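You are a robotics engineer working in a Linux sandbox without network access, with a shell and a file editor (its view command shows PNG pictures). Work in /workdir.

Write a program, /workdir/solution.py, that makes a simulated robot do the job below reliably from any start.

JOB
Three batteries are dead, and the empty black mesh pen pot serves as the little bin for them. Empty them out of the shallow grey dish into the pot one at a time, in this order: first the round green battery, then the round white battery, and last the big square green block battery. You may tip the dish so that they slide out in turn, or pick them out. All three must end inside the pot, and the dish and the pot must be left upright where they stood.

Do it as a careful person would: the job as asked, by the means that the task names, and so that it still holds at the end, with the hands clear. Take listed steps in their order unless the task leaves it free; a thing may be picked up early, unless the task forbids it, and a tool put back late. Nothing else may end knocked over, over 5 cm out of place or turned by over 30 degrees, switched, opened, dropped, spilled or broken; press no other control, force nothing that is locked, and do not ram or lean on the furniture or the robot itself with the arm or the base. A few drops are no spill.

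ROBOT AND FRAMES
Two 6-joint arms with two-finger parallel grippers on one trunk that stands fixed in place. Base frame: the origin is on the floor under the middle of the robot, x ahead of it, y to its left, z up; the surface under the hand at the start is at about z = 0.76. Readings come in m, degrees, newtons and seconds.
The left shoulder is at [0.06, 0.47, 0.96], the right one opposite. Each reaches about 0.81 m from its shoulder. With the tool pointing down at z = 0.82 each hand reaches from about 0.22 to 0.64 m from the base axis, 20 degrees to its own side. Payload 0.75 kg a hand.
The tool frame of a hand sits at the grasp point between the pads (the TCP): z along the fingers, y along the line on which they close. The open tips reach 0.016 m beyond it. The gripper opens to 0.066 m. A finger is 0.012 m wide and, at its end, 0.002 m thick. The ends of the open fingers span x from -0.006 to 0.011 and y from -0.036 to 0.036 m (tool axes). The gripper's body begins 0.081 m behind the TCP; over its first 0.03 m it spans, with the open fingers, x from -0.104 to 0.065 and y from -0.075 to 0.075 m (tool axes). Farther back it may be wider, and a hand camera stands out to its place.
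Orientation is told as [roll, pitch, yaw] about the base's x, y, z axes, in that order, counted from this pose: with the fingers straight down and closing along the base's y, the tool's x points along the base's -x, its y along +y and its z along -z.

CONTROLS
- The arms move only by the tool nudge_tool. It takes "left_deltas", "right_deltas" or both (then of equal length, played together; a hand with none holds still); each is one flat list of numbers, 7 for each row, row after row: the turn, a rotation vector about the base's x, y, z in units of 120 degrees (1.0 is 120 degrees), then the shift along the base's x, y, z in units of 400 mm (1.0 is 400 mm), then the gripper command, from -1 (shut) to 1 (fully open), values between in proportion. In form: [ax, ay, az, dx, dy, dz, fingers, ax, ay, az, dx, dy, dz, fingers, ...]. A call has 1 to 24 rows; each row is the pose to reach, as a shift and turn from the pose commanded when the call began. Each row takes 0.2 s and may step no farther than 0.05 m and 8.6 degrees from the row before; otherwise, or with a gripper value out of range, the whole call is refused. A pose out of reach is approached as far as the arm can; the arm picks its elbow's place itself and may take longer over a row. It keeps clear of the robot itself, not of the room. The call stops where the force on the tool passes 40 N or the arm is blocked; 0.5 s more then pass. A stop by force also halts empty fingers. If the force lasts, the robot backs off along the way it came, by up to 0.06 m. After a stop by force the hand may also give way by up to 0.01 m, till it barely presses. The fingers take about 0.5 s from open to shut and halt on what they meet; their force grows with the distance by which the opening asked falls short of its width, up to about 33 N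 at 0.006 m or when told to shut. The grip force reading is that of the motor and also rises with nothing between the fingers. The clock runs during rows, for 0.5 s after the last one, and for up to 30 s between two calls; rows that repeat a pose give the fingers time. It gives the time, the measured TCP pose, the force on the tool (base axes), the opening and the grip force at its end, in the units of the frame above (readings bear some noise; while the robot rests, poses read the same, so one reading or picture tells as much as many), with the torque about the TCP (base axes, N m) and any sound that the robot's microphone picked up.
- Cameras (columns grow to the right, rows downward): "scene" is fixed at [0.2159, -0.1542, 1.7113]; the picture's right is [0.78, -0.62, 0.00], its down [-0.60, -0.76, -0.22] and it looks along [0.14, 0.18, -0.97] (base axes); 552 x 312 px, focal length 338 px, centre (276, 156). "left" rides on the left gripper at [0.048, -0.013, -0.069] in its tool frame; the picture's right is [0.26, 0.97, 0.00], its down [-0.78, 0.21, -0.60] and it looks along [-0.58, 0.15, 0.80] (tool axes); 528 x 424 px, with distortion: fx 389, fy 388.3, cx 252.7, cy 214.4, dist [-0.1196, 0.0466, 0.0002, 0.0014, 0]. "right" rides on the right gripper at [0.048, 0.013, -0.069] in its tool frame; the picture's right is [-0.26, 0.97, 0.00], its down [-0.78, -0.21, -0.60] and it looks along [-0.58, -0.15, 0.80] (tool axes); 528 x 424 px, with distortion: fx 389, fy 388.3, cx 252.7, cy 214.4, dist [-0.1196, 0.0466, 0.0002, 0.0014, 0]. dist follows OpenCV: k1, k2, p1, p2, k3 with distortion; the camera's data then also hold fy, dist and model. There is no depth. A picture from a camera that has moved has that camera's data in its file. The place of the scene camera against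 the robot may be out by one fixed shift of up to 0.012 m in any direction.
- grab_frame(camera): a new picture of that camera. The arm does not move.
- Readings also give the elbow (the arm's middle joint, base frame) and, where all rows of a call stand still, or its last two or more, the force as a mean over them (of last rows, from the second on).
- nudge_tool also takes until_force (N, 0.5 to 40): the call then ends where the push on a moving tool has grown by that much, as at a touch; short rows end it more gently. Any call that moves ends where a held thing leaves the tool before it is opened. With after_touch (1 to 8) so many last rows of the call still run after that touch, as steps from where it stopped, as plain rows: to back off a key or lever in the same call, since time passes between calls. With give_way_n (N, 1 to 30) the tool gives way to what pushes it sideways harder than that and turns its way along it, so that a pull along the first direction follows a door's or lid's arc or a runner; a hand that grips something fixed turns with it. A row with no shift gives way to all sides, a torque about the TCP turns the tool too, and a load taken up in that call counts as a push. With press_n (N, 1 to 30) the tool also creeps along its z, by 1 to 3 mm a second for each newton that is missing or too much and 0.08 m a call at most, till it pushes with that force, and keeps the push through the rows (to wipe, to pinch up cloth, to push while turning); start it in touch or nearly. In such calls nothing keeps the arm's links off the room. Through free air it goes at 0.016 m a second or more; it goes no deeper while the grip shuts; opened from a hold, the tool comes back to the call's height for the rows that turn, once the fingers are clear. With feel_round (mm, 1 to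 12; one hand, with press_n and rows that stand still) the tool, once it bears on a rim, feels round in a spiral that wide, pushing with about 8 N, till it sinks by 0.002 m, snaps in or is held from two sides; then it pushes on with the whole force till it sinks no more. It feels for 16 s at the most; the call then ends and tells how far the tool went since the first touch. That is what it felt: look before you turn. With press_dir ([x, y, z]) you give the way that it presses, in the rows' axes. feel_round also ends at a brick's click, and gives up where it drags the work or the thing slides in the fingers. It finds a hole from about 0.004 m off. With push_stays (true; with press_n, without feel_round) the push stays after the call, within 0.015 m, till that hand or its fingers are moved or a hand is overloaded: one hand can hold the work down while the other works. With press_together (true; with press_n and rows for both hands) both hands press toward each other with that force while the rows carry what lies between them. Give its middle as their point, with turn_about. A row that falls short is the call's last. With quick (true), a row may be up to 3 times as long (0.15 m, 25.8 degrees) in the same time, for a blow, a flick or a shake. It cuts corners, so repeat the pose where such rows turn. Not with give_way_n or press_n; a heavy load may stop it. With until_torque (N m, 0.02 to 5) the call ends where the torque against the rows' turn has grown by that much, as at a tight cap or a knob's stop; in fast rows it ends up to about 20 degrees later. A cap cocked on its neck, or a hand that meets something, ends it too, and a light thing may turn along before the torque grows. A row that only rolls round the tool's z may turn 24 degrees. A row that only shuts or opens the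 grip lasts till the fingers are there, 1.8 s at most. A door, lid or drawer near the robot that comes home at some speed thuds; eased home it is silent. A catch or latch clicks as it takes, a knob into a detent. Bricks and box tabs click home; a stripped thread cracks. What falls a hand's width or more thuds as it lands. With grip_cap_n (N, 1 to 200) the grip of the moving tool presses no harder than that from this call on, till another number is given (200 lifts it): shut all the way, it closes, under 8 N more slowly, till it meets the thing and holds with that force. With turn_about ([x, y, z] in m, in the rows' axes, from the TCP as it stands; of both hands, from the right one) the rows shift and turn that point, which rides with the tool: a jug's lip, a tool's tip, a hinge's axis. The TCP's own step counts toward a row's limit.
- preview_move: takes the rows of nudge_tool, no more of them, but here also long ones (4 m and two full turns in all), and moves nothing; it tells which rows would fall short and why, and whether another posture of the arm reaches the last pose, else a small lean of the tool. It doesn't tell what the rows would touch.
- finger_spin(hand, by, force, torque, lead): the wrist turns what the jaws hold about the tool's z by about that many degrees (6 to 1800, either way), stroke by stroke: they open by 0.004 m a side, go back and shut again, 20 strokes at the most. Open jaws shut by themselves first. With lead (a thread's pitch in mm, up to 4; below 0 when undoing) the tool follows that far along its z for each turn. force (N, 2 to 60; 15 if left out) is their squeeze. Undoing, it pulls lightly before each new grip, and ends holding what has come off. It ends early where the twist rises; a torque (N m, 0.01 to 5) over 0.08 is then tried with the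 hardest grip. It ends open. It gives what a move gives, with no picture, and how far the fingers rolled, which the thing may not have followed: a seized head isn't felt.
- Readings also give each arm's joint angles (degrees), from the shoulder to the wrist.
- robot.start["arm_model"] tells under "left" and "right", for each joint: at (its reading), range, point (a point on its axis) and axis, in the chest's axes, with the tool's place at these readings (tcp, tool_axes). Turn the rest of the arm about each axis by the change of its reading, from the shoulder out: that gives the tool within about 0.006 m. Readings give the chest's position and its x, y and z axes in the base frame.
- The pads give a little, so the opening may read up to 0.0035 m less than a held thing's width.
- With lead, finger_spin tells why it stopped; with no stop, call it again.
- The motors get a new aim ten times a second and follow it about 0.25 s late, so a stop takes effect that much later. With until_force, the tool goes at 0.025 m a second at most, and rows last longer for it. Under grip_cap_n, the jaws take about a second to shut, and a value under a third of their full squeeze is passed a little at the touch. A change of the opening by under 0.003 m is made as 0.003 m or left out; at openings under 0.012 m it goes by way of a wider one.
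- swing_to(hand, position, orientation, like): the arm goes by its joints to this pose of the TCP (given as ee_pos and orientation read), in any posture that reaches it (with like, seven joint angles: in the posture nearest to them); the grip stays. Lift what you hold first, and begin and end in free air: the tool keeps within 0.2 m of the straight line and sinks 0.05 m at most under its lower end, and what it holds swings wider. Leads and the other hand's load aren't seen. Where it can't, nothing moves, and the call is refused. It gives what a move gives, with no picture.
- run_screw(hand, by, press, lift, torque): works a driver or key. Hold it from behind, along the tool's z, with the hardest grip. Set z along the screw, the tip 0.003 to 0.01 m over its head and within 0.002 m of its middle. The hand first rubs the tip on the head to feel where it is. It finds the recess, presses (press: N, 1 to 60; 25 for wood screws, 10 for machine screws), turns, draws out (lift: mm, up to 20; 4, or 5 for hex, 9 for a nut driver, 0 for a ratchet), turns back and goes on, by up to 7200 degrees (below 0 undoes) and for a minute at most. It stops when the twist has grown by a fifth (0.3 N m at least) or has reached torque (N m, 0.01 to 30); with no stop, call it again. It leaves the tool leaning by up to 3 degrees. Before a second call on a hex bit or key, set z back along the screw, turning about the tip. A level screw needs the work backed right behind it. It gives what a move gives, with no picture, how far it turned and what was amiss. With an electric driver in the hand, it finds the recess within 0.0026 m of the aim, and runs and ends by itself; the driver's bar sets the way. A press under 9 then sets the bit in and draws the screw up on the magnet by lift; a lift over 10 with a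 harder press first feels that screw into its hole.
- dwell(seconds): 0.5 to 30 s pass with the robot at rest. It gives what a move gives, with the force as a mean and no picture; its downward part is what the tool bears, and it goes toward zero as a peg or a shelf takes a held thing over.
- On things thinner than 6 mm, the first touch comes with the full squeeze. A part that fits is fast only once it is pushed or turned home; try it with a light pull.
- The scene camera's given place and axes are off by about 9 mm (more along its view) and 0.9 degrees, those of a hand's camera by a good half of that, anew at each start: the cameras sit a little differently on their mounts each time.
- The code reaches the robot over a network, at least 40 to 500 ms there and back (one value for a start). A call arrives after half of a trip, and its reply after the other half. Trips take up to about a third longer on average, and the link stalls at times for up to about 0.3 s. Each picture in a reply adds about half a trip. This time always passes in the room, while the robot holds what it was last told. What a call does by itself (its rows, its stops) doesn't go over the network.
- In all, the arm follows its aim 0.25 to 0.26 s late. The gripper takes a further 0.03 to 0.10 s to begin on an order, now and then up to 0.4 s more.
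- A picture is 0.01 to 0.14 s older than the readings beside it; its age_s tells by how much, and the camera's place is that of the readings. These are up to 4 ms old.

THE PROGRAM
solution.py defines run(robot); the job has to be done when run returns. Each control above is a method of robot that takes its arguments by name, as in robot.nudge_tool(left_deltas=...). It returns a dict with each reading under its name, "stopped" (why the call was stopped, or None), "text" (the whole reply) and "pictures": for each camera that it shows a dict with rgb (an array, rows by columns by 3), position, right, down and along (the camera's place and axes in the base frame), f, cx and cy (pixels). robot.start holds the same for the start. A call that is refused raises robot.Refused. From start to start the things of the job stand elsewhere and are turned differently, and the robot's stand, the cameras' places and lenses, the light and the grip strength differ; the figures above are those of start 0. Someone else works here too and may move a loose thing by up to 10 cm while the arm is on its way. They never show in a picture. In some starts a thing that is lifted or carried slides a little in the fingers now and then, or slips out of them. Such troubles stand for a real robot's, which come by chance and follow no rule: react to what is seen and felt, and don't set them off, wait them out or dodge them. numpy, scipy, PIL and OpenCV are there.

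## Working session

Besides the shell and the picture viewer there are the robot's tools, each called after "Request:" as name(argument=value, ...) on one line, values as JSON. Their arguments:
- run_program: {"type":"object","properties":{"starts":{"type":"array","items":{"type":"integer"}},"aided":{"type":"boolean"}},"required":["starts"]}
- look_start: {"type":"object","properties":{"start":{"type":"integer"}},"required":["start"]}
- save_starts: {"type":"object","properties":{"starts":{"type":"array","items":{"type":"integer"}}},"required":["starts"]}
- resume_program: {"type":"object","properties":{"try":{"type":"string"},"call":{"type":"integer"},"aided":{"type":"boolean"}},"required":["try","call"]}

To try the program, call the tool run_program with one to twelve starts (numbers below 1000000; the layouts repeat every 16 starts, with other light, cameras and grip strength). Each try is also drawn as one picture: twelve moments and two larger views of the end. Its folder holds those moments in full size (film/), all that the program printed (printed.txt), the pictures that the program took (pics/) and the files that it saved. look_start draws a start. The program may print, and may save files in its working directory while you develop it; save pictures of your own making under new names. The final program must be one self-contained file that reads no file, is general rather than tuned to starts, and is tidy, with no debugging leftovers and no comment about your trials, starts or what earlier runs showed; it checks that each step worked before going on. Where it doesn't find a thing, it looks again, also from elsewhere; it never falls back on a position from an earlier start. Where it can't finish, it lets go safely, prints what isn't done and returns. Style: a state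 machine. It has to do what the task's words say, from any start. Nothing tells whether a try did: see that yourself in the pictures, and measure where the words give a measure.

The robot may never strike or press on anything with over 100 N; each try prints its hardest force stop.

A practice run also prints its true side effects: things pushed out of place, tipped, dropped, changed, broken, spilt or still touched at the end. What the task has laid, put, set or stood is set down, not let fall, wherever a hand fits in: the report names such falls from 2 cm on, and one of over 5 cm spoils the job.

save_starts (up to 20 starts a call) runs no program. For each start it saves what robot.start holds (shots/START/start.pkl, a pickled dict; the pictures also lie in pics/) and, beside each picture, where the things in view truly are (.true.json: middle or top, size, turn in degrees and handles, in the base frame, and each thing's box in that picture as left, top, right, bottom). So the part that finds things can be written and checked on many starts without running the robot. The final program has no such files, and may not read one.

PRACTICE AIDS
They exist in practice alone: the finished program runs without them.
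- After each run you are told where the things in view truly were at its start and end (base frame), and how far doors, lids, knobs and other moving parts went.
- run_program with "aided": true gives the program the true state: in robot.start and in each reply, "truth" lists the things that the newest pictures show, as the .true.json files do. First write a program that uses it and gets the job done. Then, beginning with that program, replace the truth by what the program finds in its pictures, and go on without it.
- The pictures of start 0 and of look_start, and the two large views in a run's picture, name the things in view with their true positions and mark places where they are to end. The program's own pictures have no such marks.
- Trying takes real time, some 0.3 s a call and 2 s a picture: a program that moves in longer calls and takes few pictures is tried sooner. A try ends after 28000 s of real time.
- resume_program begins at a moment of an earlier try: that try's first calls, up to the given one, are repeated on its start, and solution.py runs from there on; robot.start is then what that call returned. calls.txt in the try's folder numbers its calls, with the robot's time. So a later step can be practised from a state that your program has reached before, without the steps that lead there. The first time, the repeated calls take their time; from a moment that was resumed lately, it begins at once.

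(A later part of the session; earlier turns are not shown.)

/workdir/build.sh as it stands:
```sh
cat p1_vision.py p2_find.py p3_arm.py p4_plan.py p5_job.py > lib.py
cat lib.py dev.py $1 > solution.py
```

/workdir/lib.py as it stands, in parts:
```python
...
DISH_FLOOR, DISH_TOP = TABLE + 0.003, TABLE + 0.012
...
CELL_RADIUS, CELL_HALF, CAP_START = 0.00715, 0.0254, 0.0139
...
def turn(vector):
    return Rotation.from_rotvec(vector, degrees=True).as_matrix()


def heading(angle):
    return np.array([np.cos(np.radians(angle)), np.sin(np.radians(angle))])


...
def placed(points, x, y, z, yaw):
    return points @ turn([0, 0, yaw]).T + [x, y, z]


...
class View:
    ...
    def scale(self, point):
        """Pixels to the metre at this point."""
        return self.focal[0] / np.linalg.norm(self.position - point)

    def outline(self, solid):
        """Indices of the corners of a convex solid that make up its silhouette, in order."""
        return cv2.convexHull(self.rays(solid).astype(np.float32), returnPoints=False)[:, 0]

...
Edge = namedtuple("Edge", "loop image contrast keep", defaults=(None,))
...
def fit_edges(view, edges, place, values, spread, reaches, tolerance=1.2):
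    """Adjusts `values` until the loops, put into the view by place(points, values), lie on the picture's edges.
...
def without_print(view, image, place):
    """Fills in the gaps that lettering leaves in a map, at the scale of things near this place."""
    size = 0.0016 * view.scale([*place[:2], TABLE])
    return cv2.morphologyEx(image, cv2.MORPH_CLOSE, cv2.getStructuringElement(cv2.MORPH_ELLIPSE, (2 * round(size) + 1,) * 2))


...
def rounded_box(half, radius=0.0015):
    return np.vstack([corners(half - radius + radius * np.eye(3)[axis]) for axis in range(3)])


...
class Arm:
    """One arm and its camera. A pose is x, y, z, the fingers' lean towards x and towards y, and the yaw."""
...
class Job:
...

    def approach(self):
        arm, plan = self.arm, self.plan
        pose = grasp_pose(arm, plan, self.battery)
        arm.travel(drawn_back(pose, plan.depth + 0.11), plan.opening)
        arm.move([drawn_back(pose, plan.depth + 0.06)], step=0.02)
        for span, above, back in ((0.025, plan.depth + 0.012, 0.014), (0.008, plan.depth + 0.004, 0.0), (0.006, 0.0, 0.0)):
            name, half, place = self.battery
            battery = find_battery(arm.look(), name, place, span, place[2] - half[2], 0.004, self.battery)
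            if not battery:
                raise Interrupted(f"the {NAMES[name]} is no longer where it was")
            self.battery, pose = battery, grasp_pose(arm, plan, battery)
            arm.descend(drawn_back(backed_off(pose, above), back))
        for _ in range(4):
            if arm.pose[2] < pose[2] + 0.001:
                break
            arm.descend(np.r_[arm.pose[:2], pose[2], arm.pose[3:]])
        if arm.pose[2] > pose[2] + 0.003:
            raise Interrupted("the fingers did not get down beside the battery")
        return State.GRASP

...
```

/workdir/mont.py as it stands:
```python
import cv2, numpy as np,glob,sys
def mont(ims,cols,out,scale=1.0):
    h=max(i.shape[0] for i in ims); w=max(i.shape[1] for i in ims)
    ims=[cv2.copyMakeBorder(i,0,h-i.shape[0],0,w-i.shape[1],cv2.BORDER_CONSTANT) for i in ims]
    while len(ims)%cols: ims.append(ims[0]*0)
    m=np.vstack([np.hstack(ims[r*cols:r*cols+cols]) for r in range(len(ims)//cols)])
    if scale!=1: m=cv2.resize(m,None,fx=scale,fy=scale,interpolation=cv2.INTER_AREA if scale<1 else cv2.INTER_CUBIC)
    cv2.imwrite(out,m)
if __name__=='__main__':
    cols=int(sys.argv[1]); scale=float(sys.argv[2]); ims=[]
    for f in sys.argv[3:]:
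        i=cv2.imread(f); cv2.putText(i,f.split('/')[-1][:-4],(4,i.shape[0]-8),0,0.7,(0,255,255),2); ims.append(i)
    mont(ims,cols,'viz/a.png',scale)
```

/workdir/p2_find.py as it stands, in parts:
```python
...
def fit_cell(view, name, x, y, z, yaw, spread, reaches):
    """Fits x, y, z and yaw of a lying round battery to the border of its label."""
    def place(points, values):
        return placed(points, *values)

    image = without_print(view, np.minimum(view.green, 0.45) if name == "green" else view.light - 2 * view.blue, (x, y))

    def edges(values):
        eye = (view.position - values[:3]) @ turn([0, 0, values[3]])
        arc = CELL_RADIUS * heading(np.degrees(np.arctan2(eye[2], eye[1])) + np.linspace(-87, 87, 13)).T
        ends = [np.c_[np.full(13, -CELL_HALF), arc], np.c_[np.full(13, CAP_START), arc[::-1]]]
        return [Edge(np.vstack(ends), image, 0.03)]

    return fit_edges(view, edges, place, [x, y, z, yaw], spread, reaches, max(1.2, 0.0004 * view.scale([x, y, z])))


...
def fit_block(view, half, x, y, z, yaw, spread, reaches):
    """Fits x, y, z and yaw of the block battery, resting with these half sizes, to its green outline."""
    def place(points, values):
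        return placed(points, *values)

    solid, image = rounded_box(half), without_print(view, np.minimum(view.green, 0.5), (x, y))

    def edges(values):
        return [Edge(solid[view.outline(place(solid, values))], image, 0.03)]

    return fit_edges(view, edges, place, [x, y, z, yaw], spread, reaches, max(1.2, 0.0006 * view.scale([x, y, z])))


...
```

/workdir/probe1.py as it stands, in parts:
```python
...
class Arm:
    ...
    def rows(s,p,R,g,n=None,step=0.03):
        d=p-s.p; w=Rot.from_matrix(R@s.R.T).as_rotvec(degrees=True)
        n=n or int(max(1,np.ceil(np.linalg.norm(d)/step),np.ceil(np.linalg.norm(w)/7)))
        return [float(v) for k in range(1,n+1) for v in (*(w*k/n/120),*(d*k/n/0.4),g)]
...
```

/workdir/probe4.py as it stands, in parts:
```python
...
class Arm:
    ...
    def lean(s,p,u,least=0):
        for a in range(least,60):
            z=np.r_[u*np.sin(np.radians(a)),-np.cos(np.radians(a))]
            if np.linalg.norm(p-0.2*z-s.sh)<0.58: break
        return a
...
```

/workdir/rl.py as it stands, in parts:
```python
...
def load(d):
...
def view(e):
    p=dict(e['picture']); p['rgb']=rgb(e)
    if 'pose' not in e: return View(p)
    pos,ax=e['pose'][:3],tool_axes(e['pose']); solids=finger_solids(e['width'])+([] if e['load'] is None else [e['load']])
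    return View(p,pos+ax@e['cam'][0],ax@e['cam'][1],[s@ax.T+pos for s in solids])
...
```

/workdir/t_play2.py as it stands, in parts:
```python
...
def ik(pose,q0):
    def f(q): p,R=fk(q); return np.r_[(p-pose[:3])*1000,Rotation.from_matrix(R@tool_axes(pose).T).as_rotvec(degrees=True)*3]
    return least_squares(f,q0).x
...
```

```bash
cd /workdir; cat > t_chr.py <<'E'
from rl import *
import lib
def fitc(view,name,half,vals,image,contrast,reaches=(8,5,3,2,2)):
    place=lambda p,v: placed(p,*v)
    image=without_print(view,image,vals[:2])
    if name=='block':
        solid=rounded_box(half); edges=lambda v:[Edge(solid[view.outline(place(solid,v))],image,contrast)]; tol=.0006
    else:
        def edges(values):
            eye = (view.position - values[:3]) @ turn([0, 0, values[3]])
            arc = CELL_RADIUS * heading(np.degrees(np.arctan2(eye[2], eye[1])) + np.linspace(-87, 87, 13)).T
            ends = [np.c_[np.full(13, -CELL_HALF), arc], np.c_[np.full(13, CAP_START), arc[::-1]]]
            return [Edge(np.vstack(ends), image, contrast)]
        tol=.0004
    return fit_edges(view,edges,place,vals,[.004,.004,.004,6],reaches,max(1.2,tol*view.scale(vals[:3])))
for d in sorted(glob.glob(sys.argv[1])):
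    L,D=load(d); rows={}
    for k,e in L:
        if k=='picture' and e['state']['name'].lower()=='approach' and e['fits']:
            n,t=e['fits'][0]
            if not t or n=='white': continue
            s,h,f=max(t,key=lambda x:x[0]+x[2][3]); v=view(e); vals=f[0].copy(); vals[2]=DISH_FLOOR+h[2]
            for lab,im,c in (('ratio',np.minimum(v.green,.45),.03),('lin',v.chroma,.008),('lin.2',np.minimum(v.chroma,.2),.008)):
                g=fitc(v,n,h,vals,im,c); rows.setdefault((n,lab),[]).append('%+.1f/%.2f'%((g.values[2]-h[2]-DISH_FLOOR)*1e3,g.share))
    for k,r in rows.items(): print(d[-3:],k,' '.join(r[:6]))
E
python3 t_chr.py 'runs/00[78]*'
```

```text
112 ('green', 'ratio') -0.0/0.98 +0.4/0.96 +0.3/0.97
112 ('green', 'lin') -0.6/1.00 +0.0/0.98 +0.1/0.99
112 ('green', 'lin.2') -0.5/1.00 +0.1/0.98 +0.1/0.99
112 ('block', 'ratio') -0.3/1.00 -0.0/1.00 +0.1/1.00
112 ('block', 'lin') +0.2/1.00 +0.5/1.00 +0.5/1.00
112 ('block', 'lin.2') +0.2/1.00 +0.6/1.00 +0.6/1.00
114 ('green', 'ratio') +0.8/0.60 +0.2/0.62 +0.1/0.98
114 ('green', 'lin') -0.5/0.62 -0.1/0.62 +0.1/0.99
114 ('green', 'lin.2') -0.4/0.62 -0.1/0.62 +0.1/0.98
114 ('block', 'ratio') -2.3/0.57 +5.0/0.62 +5.9/0.64 -4.2/0.49 +1.1/0.66 -0.9/0.55
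114 ('block', 'lin') -1.8/0.54 +5.4/0.66 -0.1/0.64 +0.6/0.45 +0.3/0.63 +0.7/0.53
114 ('block', 'lin.2') -1.7/0.55 +5.5/0.65 -0.4/0.65 +0.6/0.45 -2.0/0.71 +1.0/0.55
123 ('green', 'ratio') -0.1/0.83 +0.9/0.71 -3.6/0.83 -0.9/0.98 -0.5/1.00 -0.4/1.00
123 ('green', 'lin') -0.6/1.00 +0.6/0.98 +1.2/0.98 -1.0/1.00 -0.5/1.00 -0.1/0.99
123 ('green', 'lin.2') -0.5/1.00 +0.6/0.98 +1.2/0.98 -0.9/1.00 -0.4/1.00 -0.1/0.99
123 ('block', 'ratio') -0.7/0.83 +0.7/0.96 +1.0/0.98
123 ('block', 'lin') +0.3/0.98 +1.0/0.99 +1.3/1.00
123 ('block', 'lin.2') +0.7/1.00 +1.1/0.99 +1.4/1.00
112 ('green', 'ratio') +0.0/0.98 +0.1/0.98 -0.0/0.94
112 ('green', 'lin') -0.7/1.00 -0.2/0.98 +0.0/0.99
112 ('green', 'lin.2') -0.6/1.00 -0.2/0.98 +0.0/0.99
112 ('block', 'ratio') -0.0/0.98 +0.2/1.00 +0.1/0.99
112 ('block', 'lin') +0.3/1.00 +0.9/1.00 +0.6/1.00
112 ('block', 'lin.2') +0.5/1.00 +0.9/1.00 +0.7/1.00
114 ('green', 'ratio') +0.7/0.96 +0.5/0.97 +0.8/0.99
114 ('green', 'lin') +0.1/0.96 +0.2/0.99 +0.7/0.99
114 ('green', 'lin.2') +0.2/0.96 +0.2/0.99 +0.7/0.99
114 ('block', 'ratio') -1.5/0.90 -1.8/0.64 -1.5/0.65
114 ('block', 'lin') -0.9/0.87 -2.2/0.79 -2.4/0.74
114 ('block', 'lin.2') -0.5/0.85 -1.9/0.79 -2.2/0.74
119 ('green', 'ratio') +0.0/0.96 -0.0/0.97 -0.1/0.96
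119 ('green', 'lin') -0.7/0.96 -0.3/0.97 -0.0/0.99
119 ('green', 'lin.2') -0.6/0.96 -0.3/0.97 +0.0/0.99
119 ('block', 'ratio') -0.2/0.92 -0.1/0.96 -0.1/0.98
119 ('block', 'lin') -0.3/0.87 +0.4/1.00 +0.6/1.00
119 ('block', 'lin.2') -0.1/0.85 +0.4/1.00 +0.6/1.00
120 ('green', 'ratio') -0.9/0.98 -0.4/0.97 -0.3/0.96
120 ('green', 'lin') -1.5/0.98 -0.6/0.98 -0.4/0.99
120 ('green', 'lin.2') -1.4/0.98 -0.6/0.98 -0.4/0.99
123 ('green', 'ratio') -0.1/0.81 +0.3/0.86 -3.7/0.81
123 ('green', 'lin') -0.8/0.98 +0.3/0.99 +0.9/0.99
123 ('green', 'lin.2') -0.8/0.98 +0.4/0.99 +0.9/0.99
123 ('block', 'ratio') -0.6/0.85 +0.5/0.96 +0.6/0.97
123 ('block', 'lin') +0.1/1.00 +0.9/0.97 +1.1/0.98
123 ('block', 'lin.2') +0.4/1.00 +1.0/0.99 +1.1/0.99
126 ('green', 'ratio') +1.1/0.96 +1.0/0.97 +1.1/0.97
126 ('green', 'lin') -0.1/0.98 +0.4/0.98 +0.7/1.00
126 ('green', 'lin.2') -0.0/0.98 +0.4/0.98 +0.7/1.00
126 ('block', 'ratio') -0.9/0.82 -0.2/0.85 -0.1/0.85
126 ('block', 'lin') -0.1/0.95 +0.2/0.96 +0.2/0.96
126 ('block', 'lin.2') -0.0/0.95 +0.3/0.97 +0.2/0.96
```

```bash
cd /workdir; python3 - <<'E'
def sub(f,a,b):
    s=open(f).read(); assert s.count(a)==1,(f,a); open(f,'w').write(s.replace(a,b))
sub('p2_find.py','''np.minimum(view.green, 0.45) if name == "green" else view.light - 2 * view.blue, (x, y))''','''4 * view.chroma if name == "green" else view.light - 2 * view.blue, (x, y))''')
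sub('p2_find.py','''without_print(view, np.minimum(view.green, 0.5), (x, y))''','''without_print(view, 4 * view.chroma, (x, y))''')
E
sh build.sh; python3 ana.py 'runs/008_start114' | cut -c1-170 | head -70
```

```text
== runs/008_start114
  3 pic  
  4 pic  
  6 pic pot 0.51/1.00/1.00 
  8 pic dish 0.58/0.85/0.95 green 0.57/1.00/0.94 white 0.72/1.00/1.00 block 0.15/0.05/0.00 
8 FIND_BATTERY left -> APPROACH  cost 0.13 open 28 axes [-0.  0.  0.] half [25.4  7.2  7.2] at [479.8  88.3 770.2   3.5]
  11 pic green 0.57/1.00/0.96 
  12 desc miss [-0.3  2.5 -4.1 -0.3  0.2  0.4] Fz 1.8 
  13 pic green 0.76/1.00/0.97 
  14 desc miss [ 0.5  0.4  3.2  0.2 -0.3  0.1] Fz 4.1 
  15 pic green 0.85/1.00/0.99 
  16 desc miss [-1.4  2.  -2.8 -0.4  0.6 -0.1] Fz 4.3 
  26 pic   [block->[0.49, -0.003, 0.787] 171 0] [dish->[0.472, 0.048, 0.766] -90 0]
  29 pic pot 0.33/0.52/0.90 
  31 pic pot 0.40/0.65/0.91 
  32 desc miss [ 0.4 -3.   5.7  0.3 -0.5  0. ] Fz 5.5 
  33 pic pot 0.42/0.60/0.92 
  37 pic pot 0.61/1.00/1.00 area 437  [green->[0.361, -0.097, 0.771] 6 166]
  39 pic dish 0.64/0.88/0.90 white 0.69/1.00/1.00 block 0.42/0.57/0.74 
39 FIND_BATTERY left -> APPROACH  cost 0.02 open 36 axes [180.   0.  -7.] half [25.4  7.2  7.2] at [470.9  48.8 770.2 183.4]
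  42 pic white 0.83/1.00/0.96 
  43 desc miss [-2.7  2.6 -3.9 -0.5  0.4  0.2] Fz 3.6 
  44 pic white 0.88/1.00/0.94 
  45 desc miss [ 1.7 -0.6  1.3  0.1 -0.3 -0.1] Fz 4.4 
  46 pic white 0.75/1.00/0.96 
  47 desc miss [ 1.1 -0.4  2.3  0.3 -0.4  0.1] Fz 5.5 
  60 pic   [white->[0.472, 0.052, 0.77] -90 24] [block->[0.49, -0.006, 0.787] 171 0] [dish->[0.472, 0.045, 0.766] -90 0]
  63 pic pot 0.37/0.50/1.00  [block->[0.489, 0.001, 0.787] 174 0] [dish->[0.472, 0.05, 0.766] -91 0]
  65 pic pot 0.45/0.63/1.00 
  66 desc miss [ 1.3 -1.2  4.2  0.4 -0.5 -0. ] Fz 5.4 
  67 pic pot 0.43/0.61/1.00 
  71 pic pot 0.52/1.00/1.00 area 586  [green->[0.346, -0.09, 0.771] -14 135] [white->[0.368, -0.083, 0.779] -162 110]
  73 pic dish 0.76/1.00/0.87 block 0.77/1.00/0.82 
73 FIND_BATTERY left -> APPROACH  cost 0.11 open 48 axes [90.  0. 28.] half [13.1  8.7 22.8] at [490.6  -1.7 785.2  -2.3]
  76 pic block 0.54/1.00/0.90 
  77 desc miss [-0.5  0.5 -1.4  0.3  0.1  0.2] Fz 4.0 
  78 pic block 0.63/1.00/0.64 
  79 desc miss [-0.7 -0.9 -0.8 -0.   0.2 -0.1] Fz 3.8 
  80 pic block 0.82/1.00/0.65 
  81 desc miss [-0.7  0.1  1.1 -0.   0.1 -0.1] Fz 4.7 
  82 desc miss [ 0.5 -0.7  0.3 -0.1  0.  -0.1] Fz 5.6 
  85 pic pot 0.37/0.52/1.00 
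  87 pic pot 0.49/0.74/1.00 
  88 desc miss [ 1.  -2.2  3.2  0.4 -0.2  0.1] Fz 4.7 
  89 pic pot 0.50/0.68/1.00 
  93 pic pot 0.58/1.00/1.00 area 1292  [block->[0.353, -0.111, 0.788] 147 67]
```

Request:
run_program(starts=[120,130,133,137,140,141], aided=true)

```text
start 120: the program ran to its end; ended at 97 s after 71 calls; force stops 0; side effects: none; picture: runs/009_start120/film.png
truly, at the start (base frame, m): green rechargeable battery middle [0.419, 0.14, 0.77], turned -90.0 degrees; pen pot middle [0.365, -0.136, 0.809], turned -144.0 degrees; white rechargeable battery middle [0.419, 0.103, 0.77], turned -90.0 degrees; block battery middle [0.399, 0.059, 0.787], turned -37.0 degrees; battery dish middle [0.42, 0.1, 0.766], turned -90.0 degrees; marker pen middle [0.515, -0.1, 0.769], turned -82.0 degrees; usb stick middle [0.52, 0.06, 0.764], turned -70.0 degrees
truly, at the end (base frame, m): green rechargeable battery middle [0.379, -0.124, 0.771], turned -137.0 degrees; pen pot middle [0.365, -0.137, 0.809], turned -144.0 degrees; white rechargeable battery middle [0.35, -0.148, 0.771], turned 37.0 degrees; block battery middle [0.358, -0.142, 0.788], turned 37.0 degrees; mug middle [0.53, -0.48, 0.807], turned -120.0 degrees
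truly, parts that move: racing game case lid turns from 0 (shut) to 115 (open) degrees: 115 at the start, 115 to 115 on the way, 115 at the end; puzzle game case lid turns from 0 (shut) to 115 (open) degrees: 108 at the start, 108 to 108 on the way, 108 at the end
The round green battery is in the pot.
The round white battery is in the pot.
The green block battery is in the pot.

start 130: the program ran to its end; ended at 241 s after 136 calls; force stops 0; side effects: none; picture: runs/009_start130/film.png
truly, at the start (base frame, m): green rechargeable battery middle [0.469, 0.09, 0.77], turned -90.0 degrees; pen pot middle [0.357, -0.097, 0.809], turned 138.0 degrees; white rechargeable battery middle [0.469, 0.053, 0.77], turned -90.0 degrees; block battery middle [0.488, -0.001, 0.787], turned 171.0 degrees; marker pen middle [0.565, -0.15, 0.769], turned -82.0 degrees; battery dish middle [0.47, 0.05, 0.766], turned -90.0 degrees; usb stick middle [0.57, 0.01, 0.764], turned -70.0 degrees
truly, at the end (base frame, m): green rechargeable battery middle [0.342, -0.109, 0.789], turned 110.0 degrees; pen pot middle [0.357, -0.098, 0.809], turned 138.0 degrees; white rechargeable battery middle [0.469, 0.055, 0.77], turned -90.0 degrees; block battery middle [0.488, -0.001, 0.787], turned 171.0 degrees
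truly, parts that move: racing game case lid turns from 0 (shut) to 115 (open) degrees: 115 at the start, 115 to 115 on the way, 115 at the end; puzzle game case lid turns from 0 (shut) to 115 (open) degrees: 108 at the start, 108 to 108 on the way, 108 at the end; microphone talk button slides from 0 (shut) to 1 (open) mm: -0 at the start, -0 to -0 on the way, -0 at the end; flying game case lid turns from 0 (shut) to 115 (open) degrees: 112 at the start, 112 to 112 on the way, 112 at the end
Not done, because the round green battery was not found: round green battery, round white battery, green block battery.

start 133: the program ran to its end; ended at 121 s after 72 calls; force stops 0; side effects: none; picture: runs/009_start133/film.png
truly, at the start (base frame, m): green rechargeable battery middle [0.469, 0.188, 0.77], turned -90.0 degrees; pen pot middle [0.369, -0.118, 0.809], turned 152.0 degrees; white rechargeable battery middle [0.469, 0.151, 0.77], turned -90.0 degrees; block battery middle [0.482, 0.102, 0.787], turned -90.0 degrees; battery dish middle [0.47, 0.15, 0.766], turned -90.0 degrees; marker pen middle [0.565, -0.05, 0.769], turned -82.0 degrees; usb stick middle [0.57, 0.11, 0.764], turned -70.0 degrees
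truly, at the end (base frame, m): green rechargeable battery middle [0.356, -0.119, 0.771], turned -143.0 degrees; pen pot middle [0.369, -0.116, 0.809], turned 152.0 degrees; white rechargeable battery middle [0.384, -0.109, 0.771], turned -149.0 degrees; block battery middle [0.369, -0.11, 0.787], turned 45.0 degrees; mug middle [0.58, -0.43, 0.807], turned -120.0 degrees
truly, parts that move: racing game case lid turns from 0 (shut) to 115 (open) degrees: 115 at the start, 115 to 115 on the way, 115 at the end; puzzle game case lid turns from 0 (shut) to 115 (open) degrees: 108 at the start, 108 to 108 on the way, 108 at the end; microphone talk button slides from 0 (shut) to 1 (open) mm: -0 at the start, -0 to -0 on the way, -0 at the end
The round green battery is in the pot.
The round white battery is in the pot.
The green block battery is in the pot.

start 137: the program ran to its end; ended at 92 s after 70 calls; force stops 0; side effects: none; picture: runs/009_start137/film.png
truly, at the start (base frame, m): green rechargeable battery middle [0.469, 0.09, 0.77], turned -90.0 degrees; pen pot middle [0.358, -0.114, 0.809], turned -45.0 degrees; white rechargeable battery middle [0.469, 0.053, 0.77], turned -90.0 degrees; block battery middle [0.47, 0.012, 0.787], turned -90.0 degrees; battery dish middle [0.47, 0.05, 0.766], turned -90.0 degrees; marker pen middle [0.565, -0.15, 0.769], turned -82.0 degrees; racing game disc middle [0.61, 0.235, 0.764], turned -113.0 degrees; racing game case middle [0.614, 0.235, 0.764], turned -93.0 degrees; usb stick middle [0.57, 0.01, 0.764], turned -70.0 degrees; racing game case lid middle [0.709, 0.23, 0.83], turned to 115.0 degrees (shut 0.0, open 115.0); puzzle game disc middle [0.602, 0.382, 0.764], turned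 -84.0 degrees; puzzle game case middle [0.606, 0.382, 0.764], turned -89.0 degrees; puzzle game case lid middle [0.693, 0.384, 0.833], turned to 108.0 degrees (shut 0.0, open 115.0)
truly, at the end (base frame, m): green rechargeable battery middle [0.376, -0.122, 0.771], turned -10.0 degrees; pen pot middle [0.359, -0.12, 0.809], turned -44.0 degrees; white rechargeable battery middle [0.344, -0.121, 0.771], turned -166.0 degrees; block battery middle [0.36, -0.112, 0.78], turned -165.0 degrees
truly, parts that move: racing game case lid turns from 0 (shut) to 115 (open) degrees: 115 at the start, 115 to 115 on the way, 115 at the end; puzzle game case lid turns from 0 (shut) to 115 (open) degrees: 108 at the start, 108 to 108 on the way, 108 at the end; microphone talk button slides from 0 (shut) to 1 (open) mm: -0 at the start, -0 to -0 on the way, -0 at the end
The round green battery is in the pot.
The round white battery is in the pot.
The green block battery is in the pot.

start 140: the program ran to its end; ended at 109 s after 75 calls; force stops 0; side effects: none; picture: runs/009_start140/film.png
truly, at the start (base frame, m): green rechargeable battery middle [0.469, 0.14, 0.77], turned -90.0 degrees; pen pot middle [0.368, -0.082, 0.809], turned 150.0 degrees; white rechargeable battery middle [0.469, 0.103, 0.77], turned -90.0 degrees; block battery middle [0.497, 0.063, 0.787], turned 16.0 degrees; battery dish middle [0.47, 0.1, 0.766], turned -90.0 degrees; usb stick middle [0.57, 0.06, 0.764], turned -70.0 degrees; marker pen middle [0.565, -0.1, 0.769], turned -82.0 degrees
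truly, at the end (base frame, m): green rechargeable battery middle [0.359, -0.077, 0.771], turned 6.0 degrees; pen pot middle [0.368, -0.084, 0.809], turned 150.0 degrees; white rechargeable battery middle [0.383, -0.096, 0.771], turned -38.0 degrees; block battery middle [0.356, -0.091, 0.786], turned -140.0 degrees
truly, parts that move: racing game case lid turns from 0 (shut) to 115 (open) degrees: 115 at the start, 115 to 115 on the way, 115 at the end; puzzle game case lid turns from 0 (shut) to 115 (open) degrees: 108 at the start, 108 to 108 on the way, 108 at the end; microphone talk button slides from 0 (shut) to 1 (open) mm: -0 at the start, -0 to -0 on the way, -0 at the end
The round green battery is in the pot.
The round white battery is in the pot.
The green block battery is in the pot.

start 141: the program ran to its end; ended at 107 s after 72 calls; force stops 0; side effects: none; picture: runs/009_start141/film.png
truly, at the start (base frame, m): green rechargeable battery middle [0.419, 0.14, 0.77], turned -90.0 degrees; pen pot middle [0.366, -0.135, 0.809], turned 179.0 degrees; white rechargeable battery middle [0.419, 0.103, 0.77], turned -90.0 degrees; block battery middle [0.445, 0.059, 0.787], turned -120.0 degrees; battery dish middle [0.42, 0.1, 0.766], turned -90.0 degrees; usb stick middle [0.52, 0.06, 0.764], turned -70.0 degrees; marker pen middle [0.515, -0.1, 0.769], turned -82.0 degrees; racing game disc middle [0.56, 0.285, 0.764], turned -113.0 degrees; racing game case middle [0.564, 0.285, 0.764], turned -93.0 degrees; racing game case lid middle [0.659, 0.28, 0.83], turned to 115.0 degrees (shut 0.0, open 115.0)
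truly, at the end (base frame, m): green rechargeable battery middle [0.348, -0.137, 0.771], turned -174.0 degrees; pen pot middle [0.367, -0.135, 0.809], turned 179.0 degrees; white rechargeable battery middle [0.384, -0.142, 0.771], turned 167.0 degrees; block battery middle [0.372, -0.14, 0.781], turned 175.0 degrees; mug middle [0.53, -0.48, 0.807], turned -120.0 degrees; puzzle game disc middle [0.552, 0.432, 0.764], turned -84.0 degrees
truly, parts that move: racing game case lid turns from 0 (shut) to 115 (open) degrees: 115 at the start, 115 to 115 on the way, 115 at the end; puzzle game case lid turns from 0 (shut) to 115 (open) degrees: 108 at the start, 108 to 108 on the way, 108 at the end
The round green battery is in the pot.
The round white battery is in the pot.
The green block battery is in the pot.
```

```bash
cd /workdir; python3 ana.py 'runs/009_start130' 0 45 | cut -c1-170; python3 ana.py 'runs/009*' | grep -E 'desc|==|FIND_B' | awk '/==/{print; next} /FIND_B/{printf "\n%s\n   ", $0; next} {printf "%s ", substr($0, index($0,"["), 19)}' | sed 's/half.*//' | cut -c1-200
```

```text
== runs/009_start130
  3 pic  
  4 pic  
  6 pic pot 0.59/1.00/1.00 
  8 pic dish 0.53/0.77/0.86 green 0.73/1.00/1.00 white 0.79/1.00/1.00 block 0.44/0.73/0.91 
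8 FIND_BATTERY left -> APPROACH  cost 0.15 open 28 axes [180.   0. -14.] half [25.4  7.2  7.2] at [466.8  85.6 769.3 183.6]
  11 pic green 0.90/1.00/0.96 
  12 desc miss [-2.2  3.  -4.1 -0.5  0.3  0.2] Fz 4.2 
  13 pic green 0.93/1.00/0.97 
  14 desc miss [ 1.4 -1.4 -0.   0.3 -0.3 -0.3] Fz 3.2 
  15 pic green 0.91/1.00/0.98 
  16 desc miss [ 1.6 -0.9  3.4  0.2 -0.2  0.2] Fz 5.3 
  17 desc miss [-0.3  0.8 -0.1 -0.   0.2  0. ] Fz 5.5 
  20 pic pot 0.30/0.28/1.00 
  22 pic pot 0.36/0.47/1.00 
  23 desc miss [ 2.  -1.3  4.5  0.4 -0.5 -0.1] Fz 5.5 
  24 pic pot 0.32/0.43/0.99 
  28 pic pot 0.60/1.00/1.00 area 0  [green->[0.342, -0.109, 0.789] 110 90]
  30 pic pot 0.43/0.78/0.75 area 47 
  32 pic pot 0.59/1.00/1.00 area 10 
  34 pic dish 0.63/0.98/0.84 green 0.18/0.39/0.00 white 0.78/1.00/1.00 block 0.60/0.91/0.90 
  36 pic dish 0.14/0.00/0.00 green 0.60/1.00/0.34 white 0.75/1.00/0.43 block 0.00/0.00/0.00 
  39 pic dish 0.12/0.28/0.44 green 0.33/0.00/0.00 white 0.59/0.96/0.39 block 0.11/0.00/0.00 
  41 pic dish 0.18/0.77/0.18 green 0.40/0.19/0.00 white 0.64/1.00/0.00 block 0.13/0.00/0.00 
  43 pic dish 0.14/0.00/0.00 green 0.35/0.19/0.00 white 0.65/0.93/0.00 block 0.15/0.00/0.00 
  45 pic dish 0.61/0.84/0.83 green 0.33/0.00/0.00 white 0.73/1.00/1.00 block 0.88/1.00/0.98 
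== runs/009_start120

8 FIND_BATTERY left -> APPROACH  cost 0.13 open 28 axes [180.   0.   0.] 
   [ 0.2 -0.  -1.  -0. [0.5 0.9 0.7 0.2 0. [-0.3 -0.4 -0.7 -0. [ 0.1 -0.6  5.2  0. 
29 FIND_BATTERY left -> APPROACH  cost 0.04 open 36 axes [180.   0.   7.] 
   [-0.  -0.5  0.1  0. [-1.   0.1 -0.8 -0. [ 0.  -0.9  0.2  0. [ 0.9  0.5  1.2  0. 
50 FIND_BATTERY left -> APPROACH  cost 0.02 open 39 axes [180.   0.   0.] 
   [ 1.5  1.   0.2  0. [ 0.3  0.9  0.   0. [-0.6  0.3  0.3  0. [ 1.6 -1.6  2.9  0. == runs/009_start130

8 FIND_BATTERY left -> APPROACH  cost 0.15 open 28 axes [180.   0. -14.] 
   [-2.2  3.  -4.1 -0. [ 1.4 -1.4 -0.   0. [ 1.6 -0.9  3.4  0. [-0.3  0.8 -0.1 -0. [ 2.  -1.3  4.5  0. 
135 FIND_BATTERY right -> GIVE_UP  cost 0.15 open 28 axes [180.   0. -14.] 
   == runs/009_start133

8 FIND_BATTERY left -> APPROACH  cost 0.11 open 28 axes [180.   0.   0.] 
   [-0.6  1.1  0.7  0. [ 0.1  0.3 -0.8  0. [ 0.1  0.7 -0.3  0. [ 0.2 -0.2 -0.4  0. 
29 FIND_BATTERY left -> APPROACH  cost 0.08 open 36 axes [180.   0. -21.] 
   [-0.6  1.8 -2.1 -0. [-0.4 -0.4  0.  -0. [ 2.3 -2.2  4.   0. [-0.6  0.8 -1.4 -0. [ 0.5 -0.   4.   0. 
51 FIND_BATTERY left -> APPROACH  cost 0.05 open 48 axes [-90.   0. -21.] 
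   [-1.5  2.6 -4.8 -0. [-0.5  0.3 -0.8 -0. [ 3.3 -2.8  4.7  0. [-1.5  0.9 -1.8  0. [ 1.3 -1.   4.4  0. == runs/009_start137

8 FIND_BATTERY left -> APPROACH  cost 0.16 open 28 axes [180.   0. -14.] 
   [-3.6  3.2 -3.5  0. [-0.   1.2 -0.8  0. [ 0.5 -0.2 -0.2 -0. [ 1.6 -2.5  0.4  0. 
29 FIND_BATTERY left -> APPROACH  cost 0.18 open 28 axes [180.   0. -28.] 
   [-1.6 -0.5  0.  -0. [ 0.8 -2.1  0.7  0. [-0.   1.  -0.6 -0. [-1.  -4.1  5.7 -0. 
50 FIND_BATTERY left -> APPROACH  cost 0.16 open 48 axes [-90.   0. -35.] 
   [ 0.4  1.5 -0.1  0. [-0.9  0.4  0.1 -0. [ 1.8  0.   0.4 -0. [ 0.3  1.5 -2.3 -0. == runs/009_start140

8 FIND_BATTERY left -> APPROACH  cost 0.13 open 28 axes [180.   0.   0.] 
   [-3.5  2.3 -1.6 -0. [-1.   0.8 -0.7 -0. [ 2.2 -1.4  2.3  0. [-0.6  0.6 -1.  -0. [ 0.5 -3.   4.5  0. 
30 FIND_BATTERY left -> APPROACH  cost 0.05 open 36 axes [180.   0. -14.] 
   [-2.5  3.1 -3.2 -0. [ 1.3 -0.  -0.1 -0. [ 3.6 -2.7  4.5  0. [ 0.   0.1 -1.   0. [ 2.2 -2.5  3.9  0. 
52 FIND_BATTERY left -> APPROACH  cost 0.10 open 48 axes [-90.  -0. -28.] 
   [-1.9 -0.2 -0.7 -0. [0.3 0.8 0.7 0.2 0. [ 3.3 -0.8  3.7  0. [-0.8  0.1 -0.1 -0. [ 0.1 -3.9  3.   0. == runs/009_start141

8 FIND_BATTERY left -> APPROACH  cost 0.13 open 28 axes [180.   0.   0.] 
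   [ 0.7  1.3 -0.3 -0. [-1.   0.7  0.2 -0. [-2.1  1.5 -1.3 -0. [-0.   0.5 -2.  -0. 
29 FIND_BATTERY left -> APPROACH  cost 0.05 open 36 axes [180.   0. -14.] 
   [-2.8  5.  -3.2 -0. [ 0.8  0.2 -0.7 -0. [ 1.1 -1.7  0.4 -0. [-0.7 -1.3  2.2  0. 
50 FIND_BATTERY left -> APPROACH  cost 0.03 open 48 axes [-90.   0. -14.] 
   [-2.8  3.1 -3.3 -0. [-0.3  0.4  0.5  0. [ 3.6 -2.6  3.2  0. [-0.2  0.  -0.3 -0. [ 0.7 -1.7  6.   0. 
```

```bash
cd /workdir; python3 show.py 130:24,28,30,32,36,39; python3 t_play2.py runs/009_start140 7 66 | cut -c1-200
```

```text
7 [438.8 105.6 916.4] lag [-3.2  0.6  3.4  0.2 -0.3  0.1] q [37.  62.1 80.6] qlag [0.16, -1.08, 1.26, 0.08, -0.54, 0.25] F 6.3 miss 
9 [468.7 137.8 901.8] lag [-2.3  2.3 -0.5 -0.  -0.1  0.2] q [37.2 64.7 76.9] qlag [-0.09, -0.77, 1.47, 0.14, -0.75, 0.02] F 3.8 miss 
10 [468.8 137.5 855.3] lag [-2.2  2.   3.   0.3 -0.4  0.3] q [39.7 69.3 69.3] qlag [-0.08, -1.19, 1.61, 0.19, -0.89, 0.09] F 4.3 miss 
12 [469.1 137.5 816.6] lag [-5.7  4.3  1.4 -0.2 -0.2  0. ] q [43.6 70.  65.8] qlag [-0.07, -1.58, 2.72, 0.28, -1.12, -0.2] F 3.5 miss [-3.5  2.3 -1.6]
14 [471.3 136.4 795.9] lag [-6.7  5.1  0.8 -0.5  0.1 -0. ] q [45.9 69.9 63.5] qlag [-0.08, -1.46, 2.7, 0.3, -0.78, -0.27] F 3.6 miss [-1.   0.8 -0.7]
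16 [474.4 134.3 783.3] lag [-4.5  3.8  3.1  0.2 -0.4  0. ] q [47.  70.5 60.5] qlag [-0.1, -1.74, 2.81, 0.28, -1.48, -0.27] F 3.5 miss [ 2.2 -1.4  2.3]
17 [473.8 134.9 780. ] lag [-5.1  4.4  2.1 -0.1 -0.2  0. ] q [47.4 70.4 60.6] qlag [-0.13, -1.57, 2.67, 0.33, -1.16, -0.31] F 5.1 miss [-0.6  0.6 -1. ]
18 [474.6 135.  780.2] lag [-7.3  6.8 -9.4 -0.9  0.5 -0.1] q [47.4 70.4 60.5] qlag [-0.14, -0.34, 2.65, 0.19, -1.28, -0.36] F -0.5 miss 
19 [343.1 -60.5 951.1] lag [-2.   3.5 -3.7 -0.1  2.3 -0.1] q [36.2 59.9 61. ] qlag [0.39, 0.69, -1.06, -1.3, 2.49, 0.73] F -3.2 miss 
21 [356.7 -71.5 903.7] lag [-4.4  6.4 -3.4  0.1  2.3  0.3] q [41.9 58.9 56.2] qlag [0.52, -0.32, 0.7, -1.68, 1.61, 1.43] F -0.9 miss 
23 [362.7 -80.  875.6] lag [-3.9  3.3  1.1  0.2  1.6  0.3] q [44.1 61.  49.2] qlag [0.54, -0.38, 0.08, -1.62, 1.59, 1.7] F 6.3 miss [ 0.5 -3.   4.5]
25 [363.3 -79.5 874.3] lag [ -4.1   5.2 -12.6  -0.5   2.7   0.4] q [44.3 60.9 49.3] qlag [0.41, 0.89, 0.02, -1.39, 1.65, 1.51] F -0.7 miss 
26 [362.4 -83.2 919.1] lag [ -0.4   4.1 -30.   -1.2   3.8   0.4] q [42.9 54.7 57.1] qlag [0.1, 2.99, -0.88, -0.98, 1.81, 0.85] F -8.1 miss 
27 [ 351.1 -115.2  975.6] lag [  1.7   0.1 -26.6  -0.6   3.8   0.6] q [37.9 57.5 46.4] qlag [0.22, 3.06, -1.82, -1.5, 2.47, 1.39] F 2.4 miss 
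29 [440.8  88.5 916.8] lag [-3.   1.7  3.8  0.2 -0.5  0.2] q [40.2 56.2 83.1] qlag [0.02, -1.47, 1.93, 0.21, -0.96, 0.19] F 5.9 miss 
31 [430.7 107.2 883.1] lag [ -1.4   4.9 -16.   -1.5   1.2  -0.2] q [31.3 79.6 60.5] qlag [-0.39, 1.34, 0.68, 0.42, -0.23, -0.58] F -1.3 miss 
32 [441.6 104.9 854.5] lag [-2.6  2.2  3.9  0.1 -0.5 -0.2] q [33.9 81.2 54. ] qlag [-0.07, -1.18, 1.34, 0.29, -0.56, -0.37] F 5.7 miss 
34 [454.9 106.6 815.7] lag [-5.1  5.3  0.7 -0.1  0.1 -0.3] q [39.4 79.3 51.3] qlag [-0.02, -1.33, 2.36, -0.09, -0.91, -0.12] F 4.1 miss [-2.5  3.1 -3.2]
36 [462.3 103.9 797.2] lag [-3.8  5.3  0.6 -0.3  0.2 -0.2] q [42.4 77.6 49.8] qlag [-0.14, -1.0, 1.75, 0.06, -0.35, -0.24] F 3.6 miss [ 1.3 -0.  -0.1]
38 [464.8 100.9 787.5] lag [-0.3  2.6  5.2  0.2 -0.5  0.2] q [43.5 77.8 47.4] qlag [-0.27, -1.16, 1.2, 0.24, -0.56, -0.2] F 5.4 miss [ 3.6 -2.7  4.5]
39 [464.8 101.  782. ] lag [-0.3  2.7  4.2  0.2 -0.5  0.2] q [44.1 77.9 46.7] qlag [-0.27, -1.07, 1.25, 0.21, -0.7, -0.17] F 5.1 miss [ 0.   0.1 -1. ]
40 [464.8 101.2 781.9] lag [-2.9  5.7 -7.8 -0.5  0.4  0.1] q [44.  78.1 46.5] qlag [-0.23, 0.09, 1.46, -0.05, -0.94, 0.06] F -0.3 miss 
41 [343.8 -60.4 952.2] lag [-1.4  3.6 -2.6  0.1  2.1  0.3] q [36.  60.1 60.7] qlag [0.34, 0.48, -0.83, -1.32, 2.18, 1.0] F -3.2 miss 
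43 [356.9 -77.6 903. ] lag [-5.2  5.2 -2.4 -0.2  2.   0.1] q [43.2 56.6 57. ] qlag [0.52, -0.3, 0.52, -1.2, 1.65, 1.08] F -0.5 miss 
45 [364.9 -84.2 873. ] lag [-3.   2.7  1.5  0.2  1.6  0.3] q [45.5 58.9 50. ] qlag [0.48, -0.17, -0.38, -1.53, 1.85, 1.53] F 5.9 miss [ 2.2 -2.5  3.9]
47 [365.9 -84.2 872.8] lag [ -2.8   4.1 -11.2  -0.3   2.4   0.2] q [45.5 58.9 49.8] qlag [0.35, 0.96, -0.28, -1.34, 1.56, 1.22] F 1.2 miss 
48 [360.3 -85.5 916.8] lag [ -3.6   5.5 -29.4  -1.1   3.9   0.3] q [43.3 54.2 57.2] qlag [0.38, 2.27, 0.29, -1.29, 1.41, 1.11] F -8.5 miss 
49 [ 349.4 -118.4  975. ] lag [ -0.4  -2.  -27.2  -0.7   3.7   0.4] q [38.4 56.6 46.7] qlag [0.48, 3.33, -2.2, -1.55, 2.59, 1.47] F 1.8 miss 
51 [445.5  78.4 916.9] lag [-3.2  1.3  3.9  0.2 -0.2  0.1] q [43.4 50.6 85.8] qlag [0.14, -1.32, 1.68, -0.0, -0.64, 0.24] F 5.6 miss 
53 [475.  114.2 898.9] lag [ -3.2  -0.  -17.8  -2.6   0.7   0.5] q [29.2 84.1 48.6] qlag [-0.18, 2.19, -0.49, 0.99, 1.19, -0.31] F -2.1 miss 
54 [482.3  96.  869.7] lag [-3.2  4.1 -2.9 -1.5  0.1  0.2] q [33.9 82.2 44.3] qlag [-0.49, 0.04, 0.36, 0.87, 1.28, -0.59] F 1.8 miss 
56 [497.   62.3 849.5] lag [-5.1  3.9 -3.5 -1.7  0.  -0. ] q [40.4 74.8 41.7] qlag [-0.38, -0.2, 0.9, 1.41, 0.99, -1.2] F 3.1 miss [-1.9 -0.2 -0.7]
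58 [499.8  56.5 831.2] lag [-4.8  4.8 -2.8 -1.5  0.2  0.2] q [43.3 73.  40.8] qlag [-0.39, -0.35, 1.02, 1.13, 0.95, -0.85] F 3.3 miss [0.3 0.8 0.7]
60 [502.9  54.4 804.7] lag [-1.6  4.   0.9 -1.  -0.4 -0. ] q [45.8 74.2 35.3] qlag [-0.59, -0.44, 0.64, 1.71, 0.83, -1.71] F 3.3 miss [ 3.3 -0.8  3.7]
61 [502.1  54.5 800.9] lag [-2.4  4.1  0.9 -1.3 -0.3 -0. ] q [46.1 74.2 35.2] qlag [-0.56, -0.45, 0.61, 1.6, 1.11, -1.51] F 4.9 miss [-0.8  0.1 -0.1]
62 [502.2  53.1 801. ] lag [ -4.8   4.8 -12.2  -1.8   0.5   0.1] q [46.2 74.3 34.8] qlag [-0.37, 0.8, 0.64, 1.4, 0.65, -1.37] F -0.6 miss 
64 [350.8 -58.6 952.3] lag [-2.   3.4 -2.5 -0.5  2.2  0.4] q [36.7 58.7 61.7] qlag [0.23, 0.74, -1.43, -0.75, 2.88, 0.86] F -5.3 miss 
66 [357.2 -74.5 910.6] lag [-3.2  6.2 -2.7 -0.9  2.5  0.1] q [42.8 55.7 59.1] qlag [0.13, 0.31, -0.76, -0.54, 3.05, 0.43] F -1.0 miss 
```

View /workdir/viz/a.png

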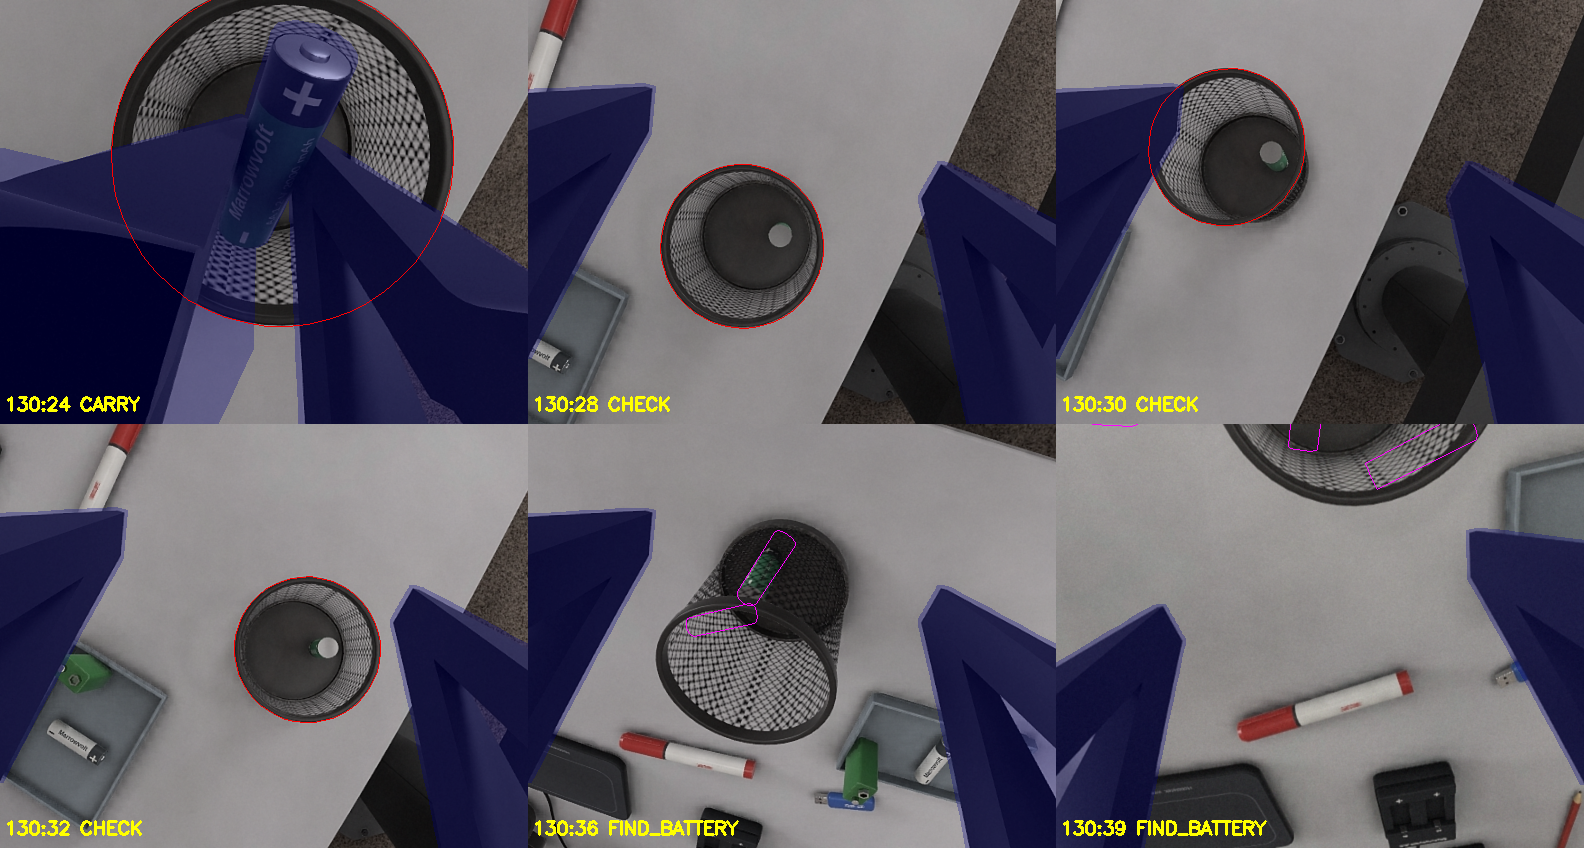

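```bash
cd /workdir; head -c 600 runs/009_start140/calls.txt; cat > t_play3.py <<'E'
from t_play2 import *
rows=[]
for d in sorted(glob.glob('runs/00[6789]*')+glob.glob('runs/01*')):
    try: L,D=load(d)
    except Exception: continue
    prev=None
    for k,e in L:
        if k=='move' and e['side']=='left':
            r=e['reading']; arm=Arm.__new__(Arm); arm.side='left'; arm.reading=r; arm.shoulder=S; arm.bias=np.zeros(6); p=arm.pose; aim=e['aim']+p-e['pose']
            q=np.array(r['left_joint angles'])[idx]
            if e['state']['name'].lower()=='approach' and not e['error']:
                qm=ik(p,q); qa=ik(aim,q)
                if prev is not None and 'touch' not in e and 'unload' not in e and r['left_wrist_force'][2]<7.5: rows.append((int(d.split('start')[1]),qm,qm-prev,qm-qa,p))
                prev=qm
            else: prev=None
pickle.dump(rows,open('play.pkl','wb'))
E
python3 t_play3.py; python3 - <<'E'
import pickle,numpy as np
np.set_printoptions(precision=2,suppress=True,linewidth=200)
R=pickle.load(open('/workdir/play.pkl','rb')); st=np.array([r[0] for r in R]); Q,DQ,LAG,P=(np.array([r[i] for r in R]) for i in (1,2,3,4))
print(len(R))
az=np.arctan2(P[:,1]-.47,P[:,0]-.06); lean=P[:,3]*np.cos(az)+P[:,4]*np.sin(az); rad=np.hypot(P[:,1]-.47,P[:,0]-.06)
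for j,n in enumerate(['base','shoulder','elbow','roll','pitch','spin']):
    m=abs(DQ[:,j])>(0.3 if j in(0,) else 0.6)
    A=np.c_[np.ones(m.sum()),np.sign(DQ[m,j]),lean[m]/30,(rad[m]-.54)/.05,(P[m,2]-.8)/.05]
    c=np.linalg.lstsq(A,LAG[m,j],rcond=None)[0]; res=LAG[m,j]-A@c
    print(n,m.sum(),'pos',(DQ[m,j]>0).sum(),c,'sd',res.std().round(2))
    if j in (1,2): print('   ',{int(s):(res[(st[m]==s)&(DQ[m,j]>0)].mean().round(2) if ((st[m]==s)&(DQ[m,j]>0)).any() else None, res[(st[m]==s)&(DQ[m,j]<0)].mean().round(2) if ((st[m]==s)&(DQ[m,j]<0)).any() else None) for s in np.unique(st)}.__repr__().replace('np.float64',''))
E
```

```text
1 2.6 s nudge_tool
2 5.7 s nudge_tool
3 5.8 s grab_frame
4 6.3 s grab_frame
5 10.7 s nudge_tool
6 10.8 s grab_frame
7 15.2 s nudge_tool
8 15.4 s grab_frame
9 17.6 s nudge_tool
10 19.0 s nudge_tool
11 19.2 s grab_frame
12 20.9 s nudge_tool
13 21.1 s grab_frame
14 22.6 s nudge_tool
15 22.8 s grab_frame
16 24.2 s nudge_tool
17 25.4 s nudge_tool
18 26.9 s nudge_tool
19 31.7 s nudge_tool
20 31.9 s grab_frame
21 33.4 s nudge_tool
22 33.6 s grab_frame
23 35.3 s nudge_tool
24 35.5 s grab_frame
25 37.2 s nudge_tool
26 38.6 s nudge_tool
27 39.9 s nudge_tool
28 40.0 s grab_frame
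29 44.2 s nudge_tool
30 4230
base 99 pos 41 [-0.05 -0.11  0.08  0.02 -0.02] sd 0.15
shoulder 183 pos 171 [-0.16 -1.24  0.58 -0.12  0.09] sd 0.34
    {112: ((-0.17), None), 114: ((-0.16), None), 119: ((-0.2), None), 120: ((0.02), (0.0)), 123: ((0.16), None), 126: ((0.31), None), 130: ((-0.12), None), 133: ((-0.1), None), 137: ((0.11), None), 140: ((0.18), None), 141: ((0.08), None)}
elbow 173 pos 116 [ 2.03 -0.33 -1.17  0.54 -0.15] sd 0.67
    {112: ((0.56), (1.0)), 114: ((0.27), (0.14)), 119: ((-0.13), (0.99)), 120: ((-0.04), None), 123: ((-0.51), (-0.13)), 126: ((-0.06), (-0.78)), 130: ((0.12), (0.2)), 133: ((0.16), (0.28)), 137: ((-0.96), (0.06)), 140: ((0.31), (-0.53)), 141: ((-0.39), (0.01))}
roll 47 pos 6 [ 0.31 -0.23 -0.87  0.26  0.15] sd 0.85
pitch 215 pos 5 [-1.46 -0.53  0.94 -0.29  0.13] sd 0.62
spin 65 pos 38 [ 0.04 -0.24  0.28  0.01 -0.19] sd 0.71
```

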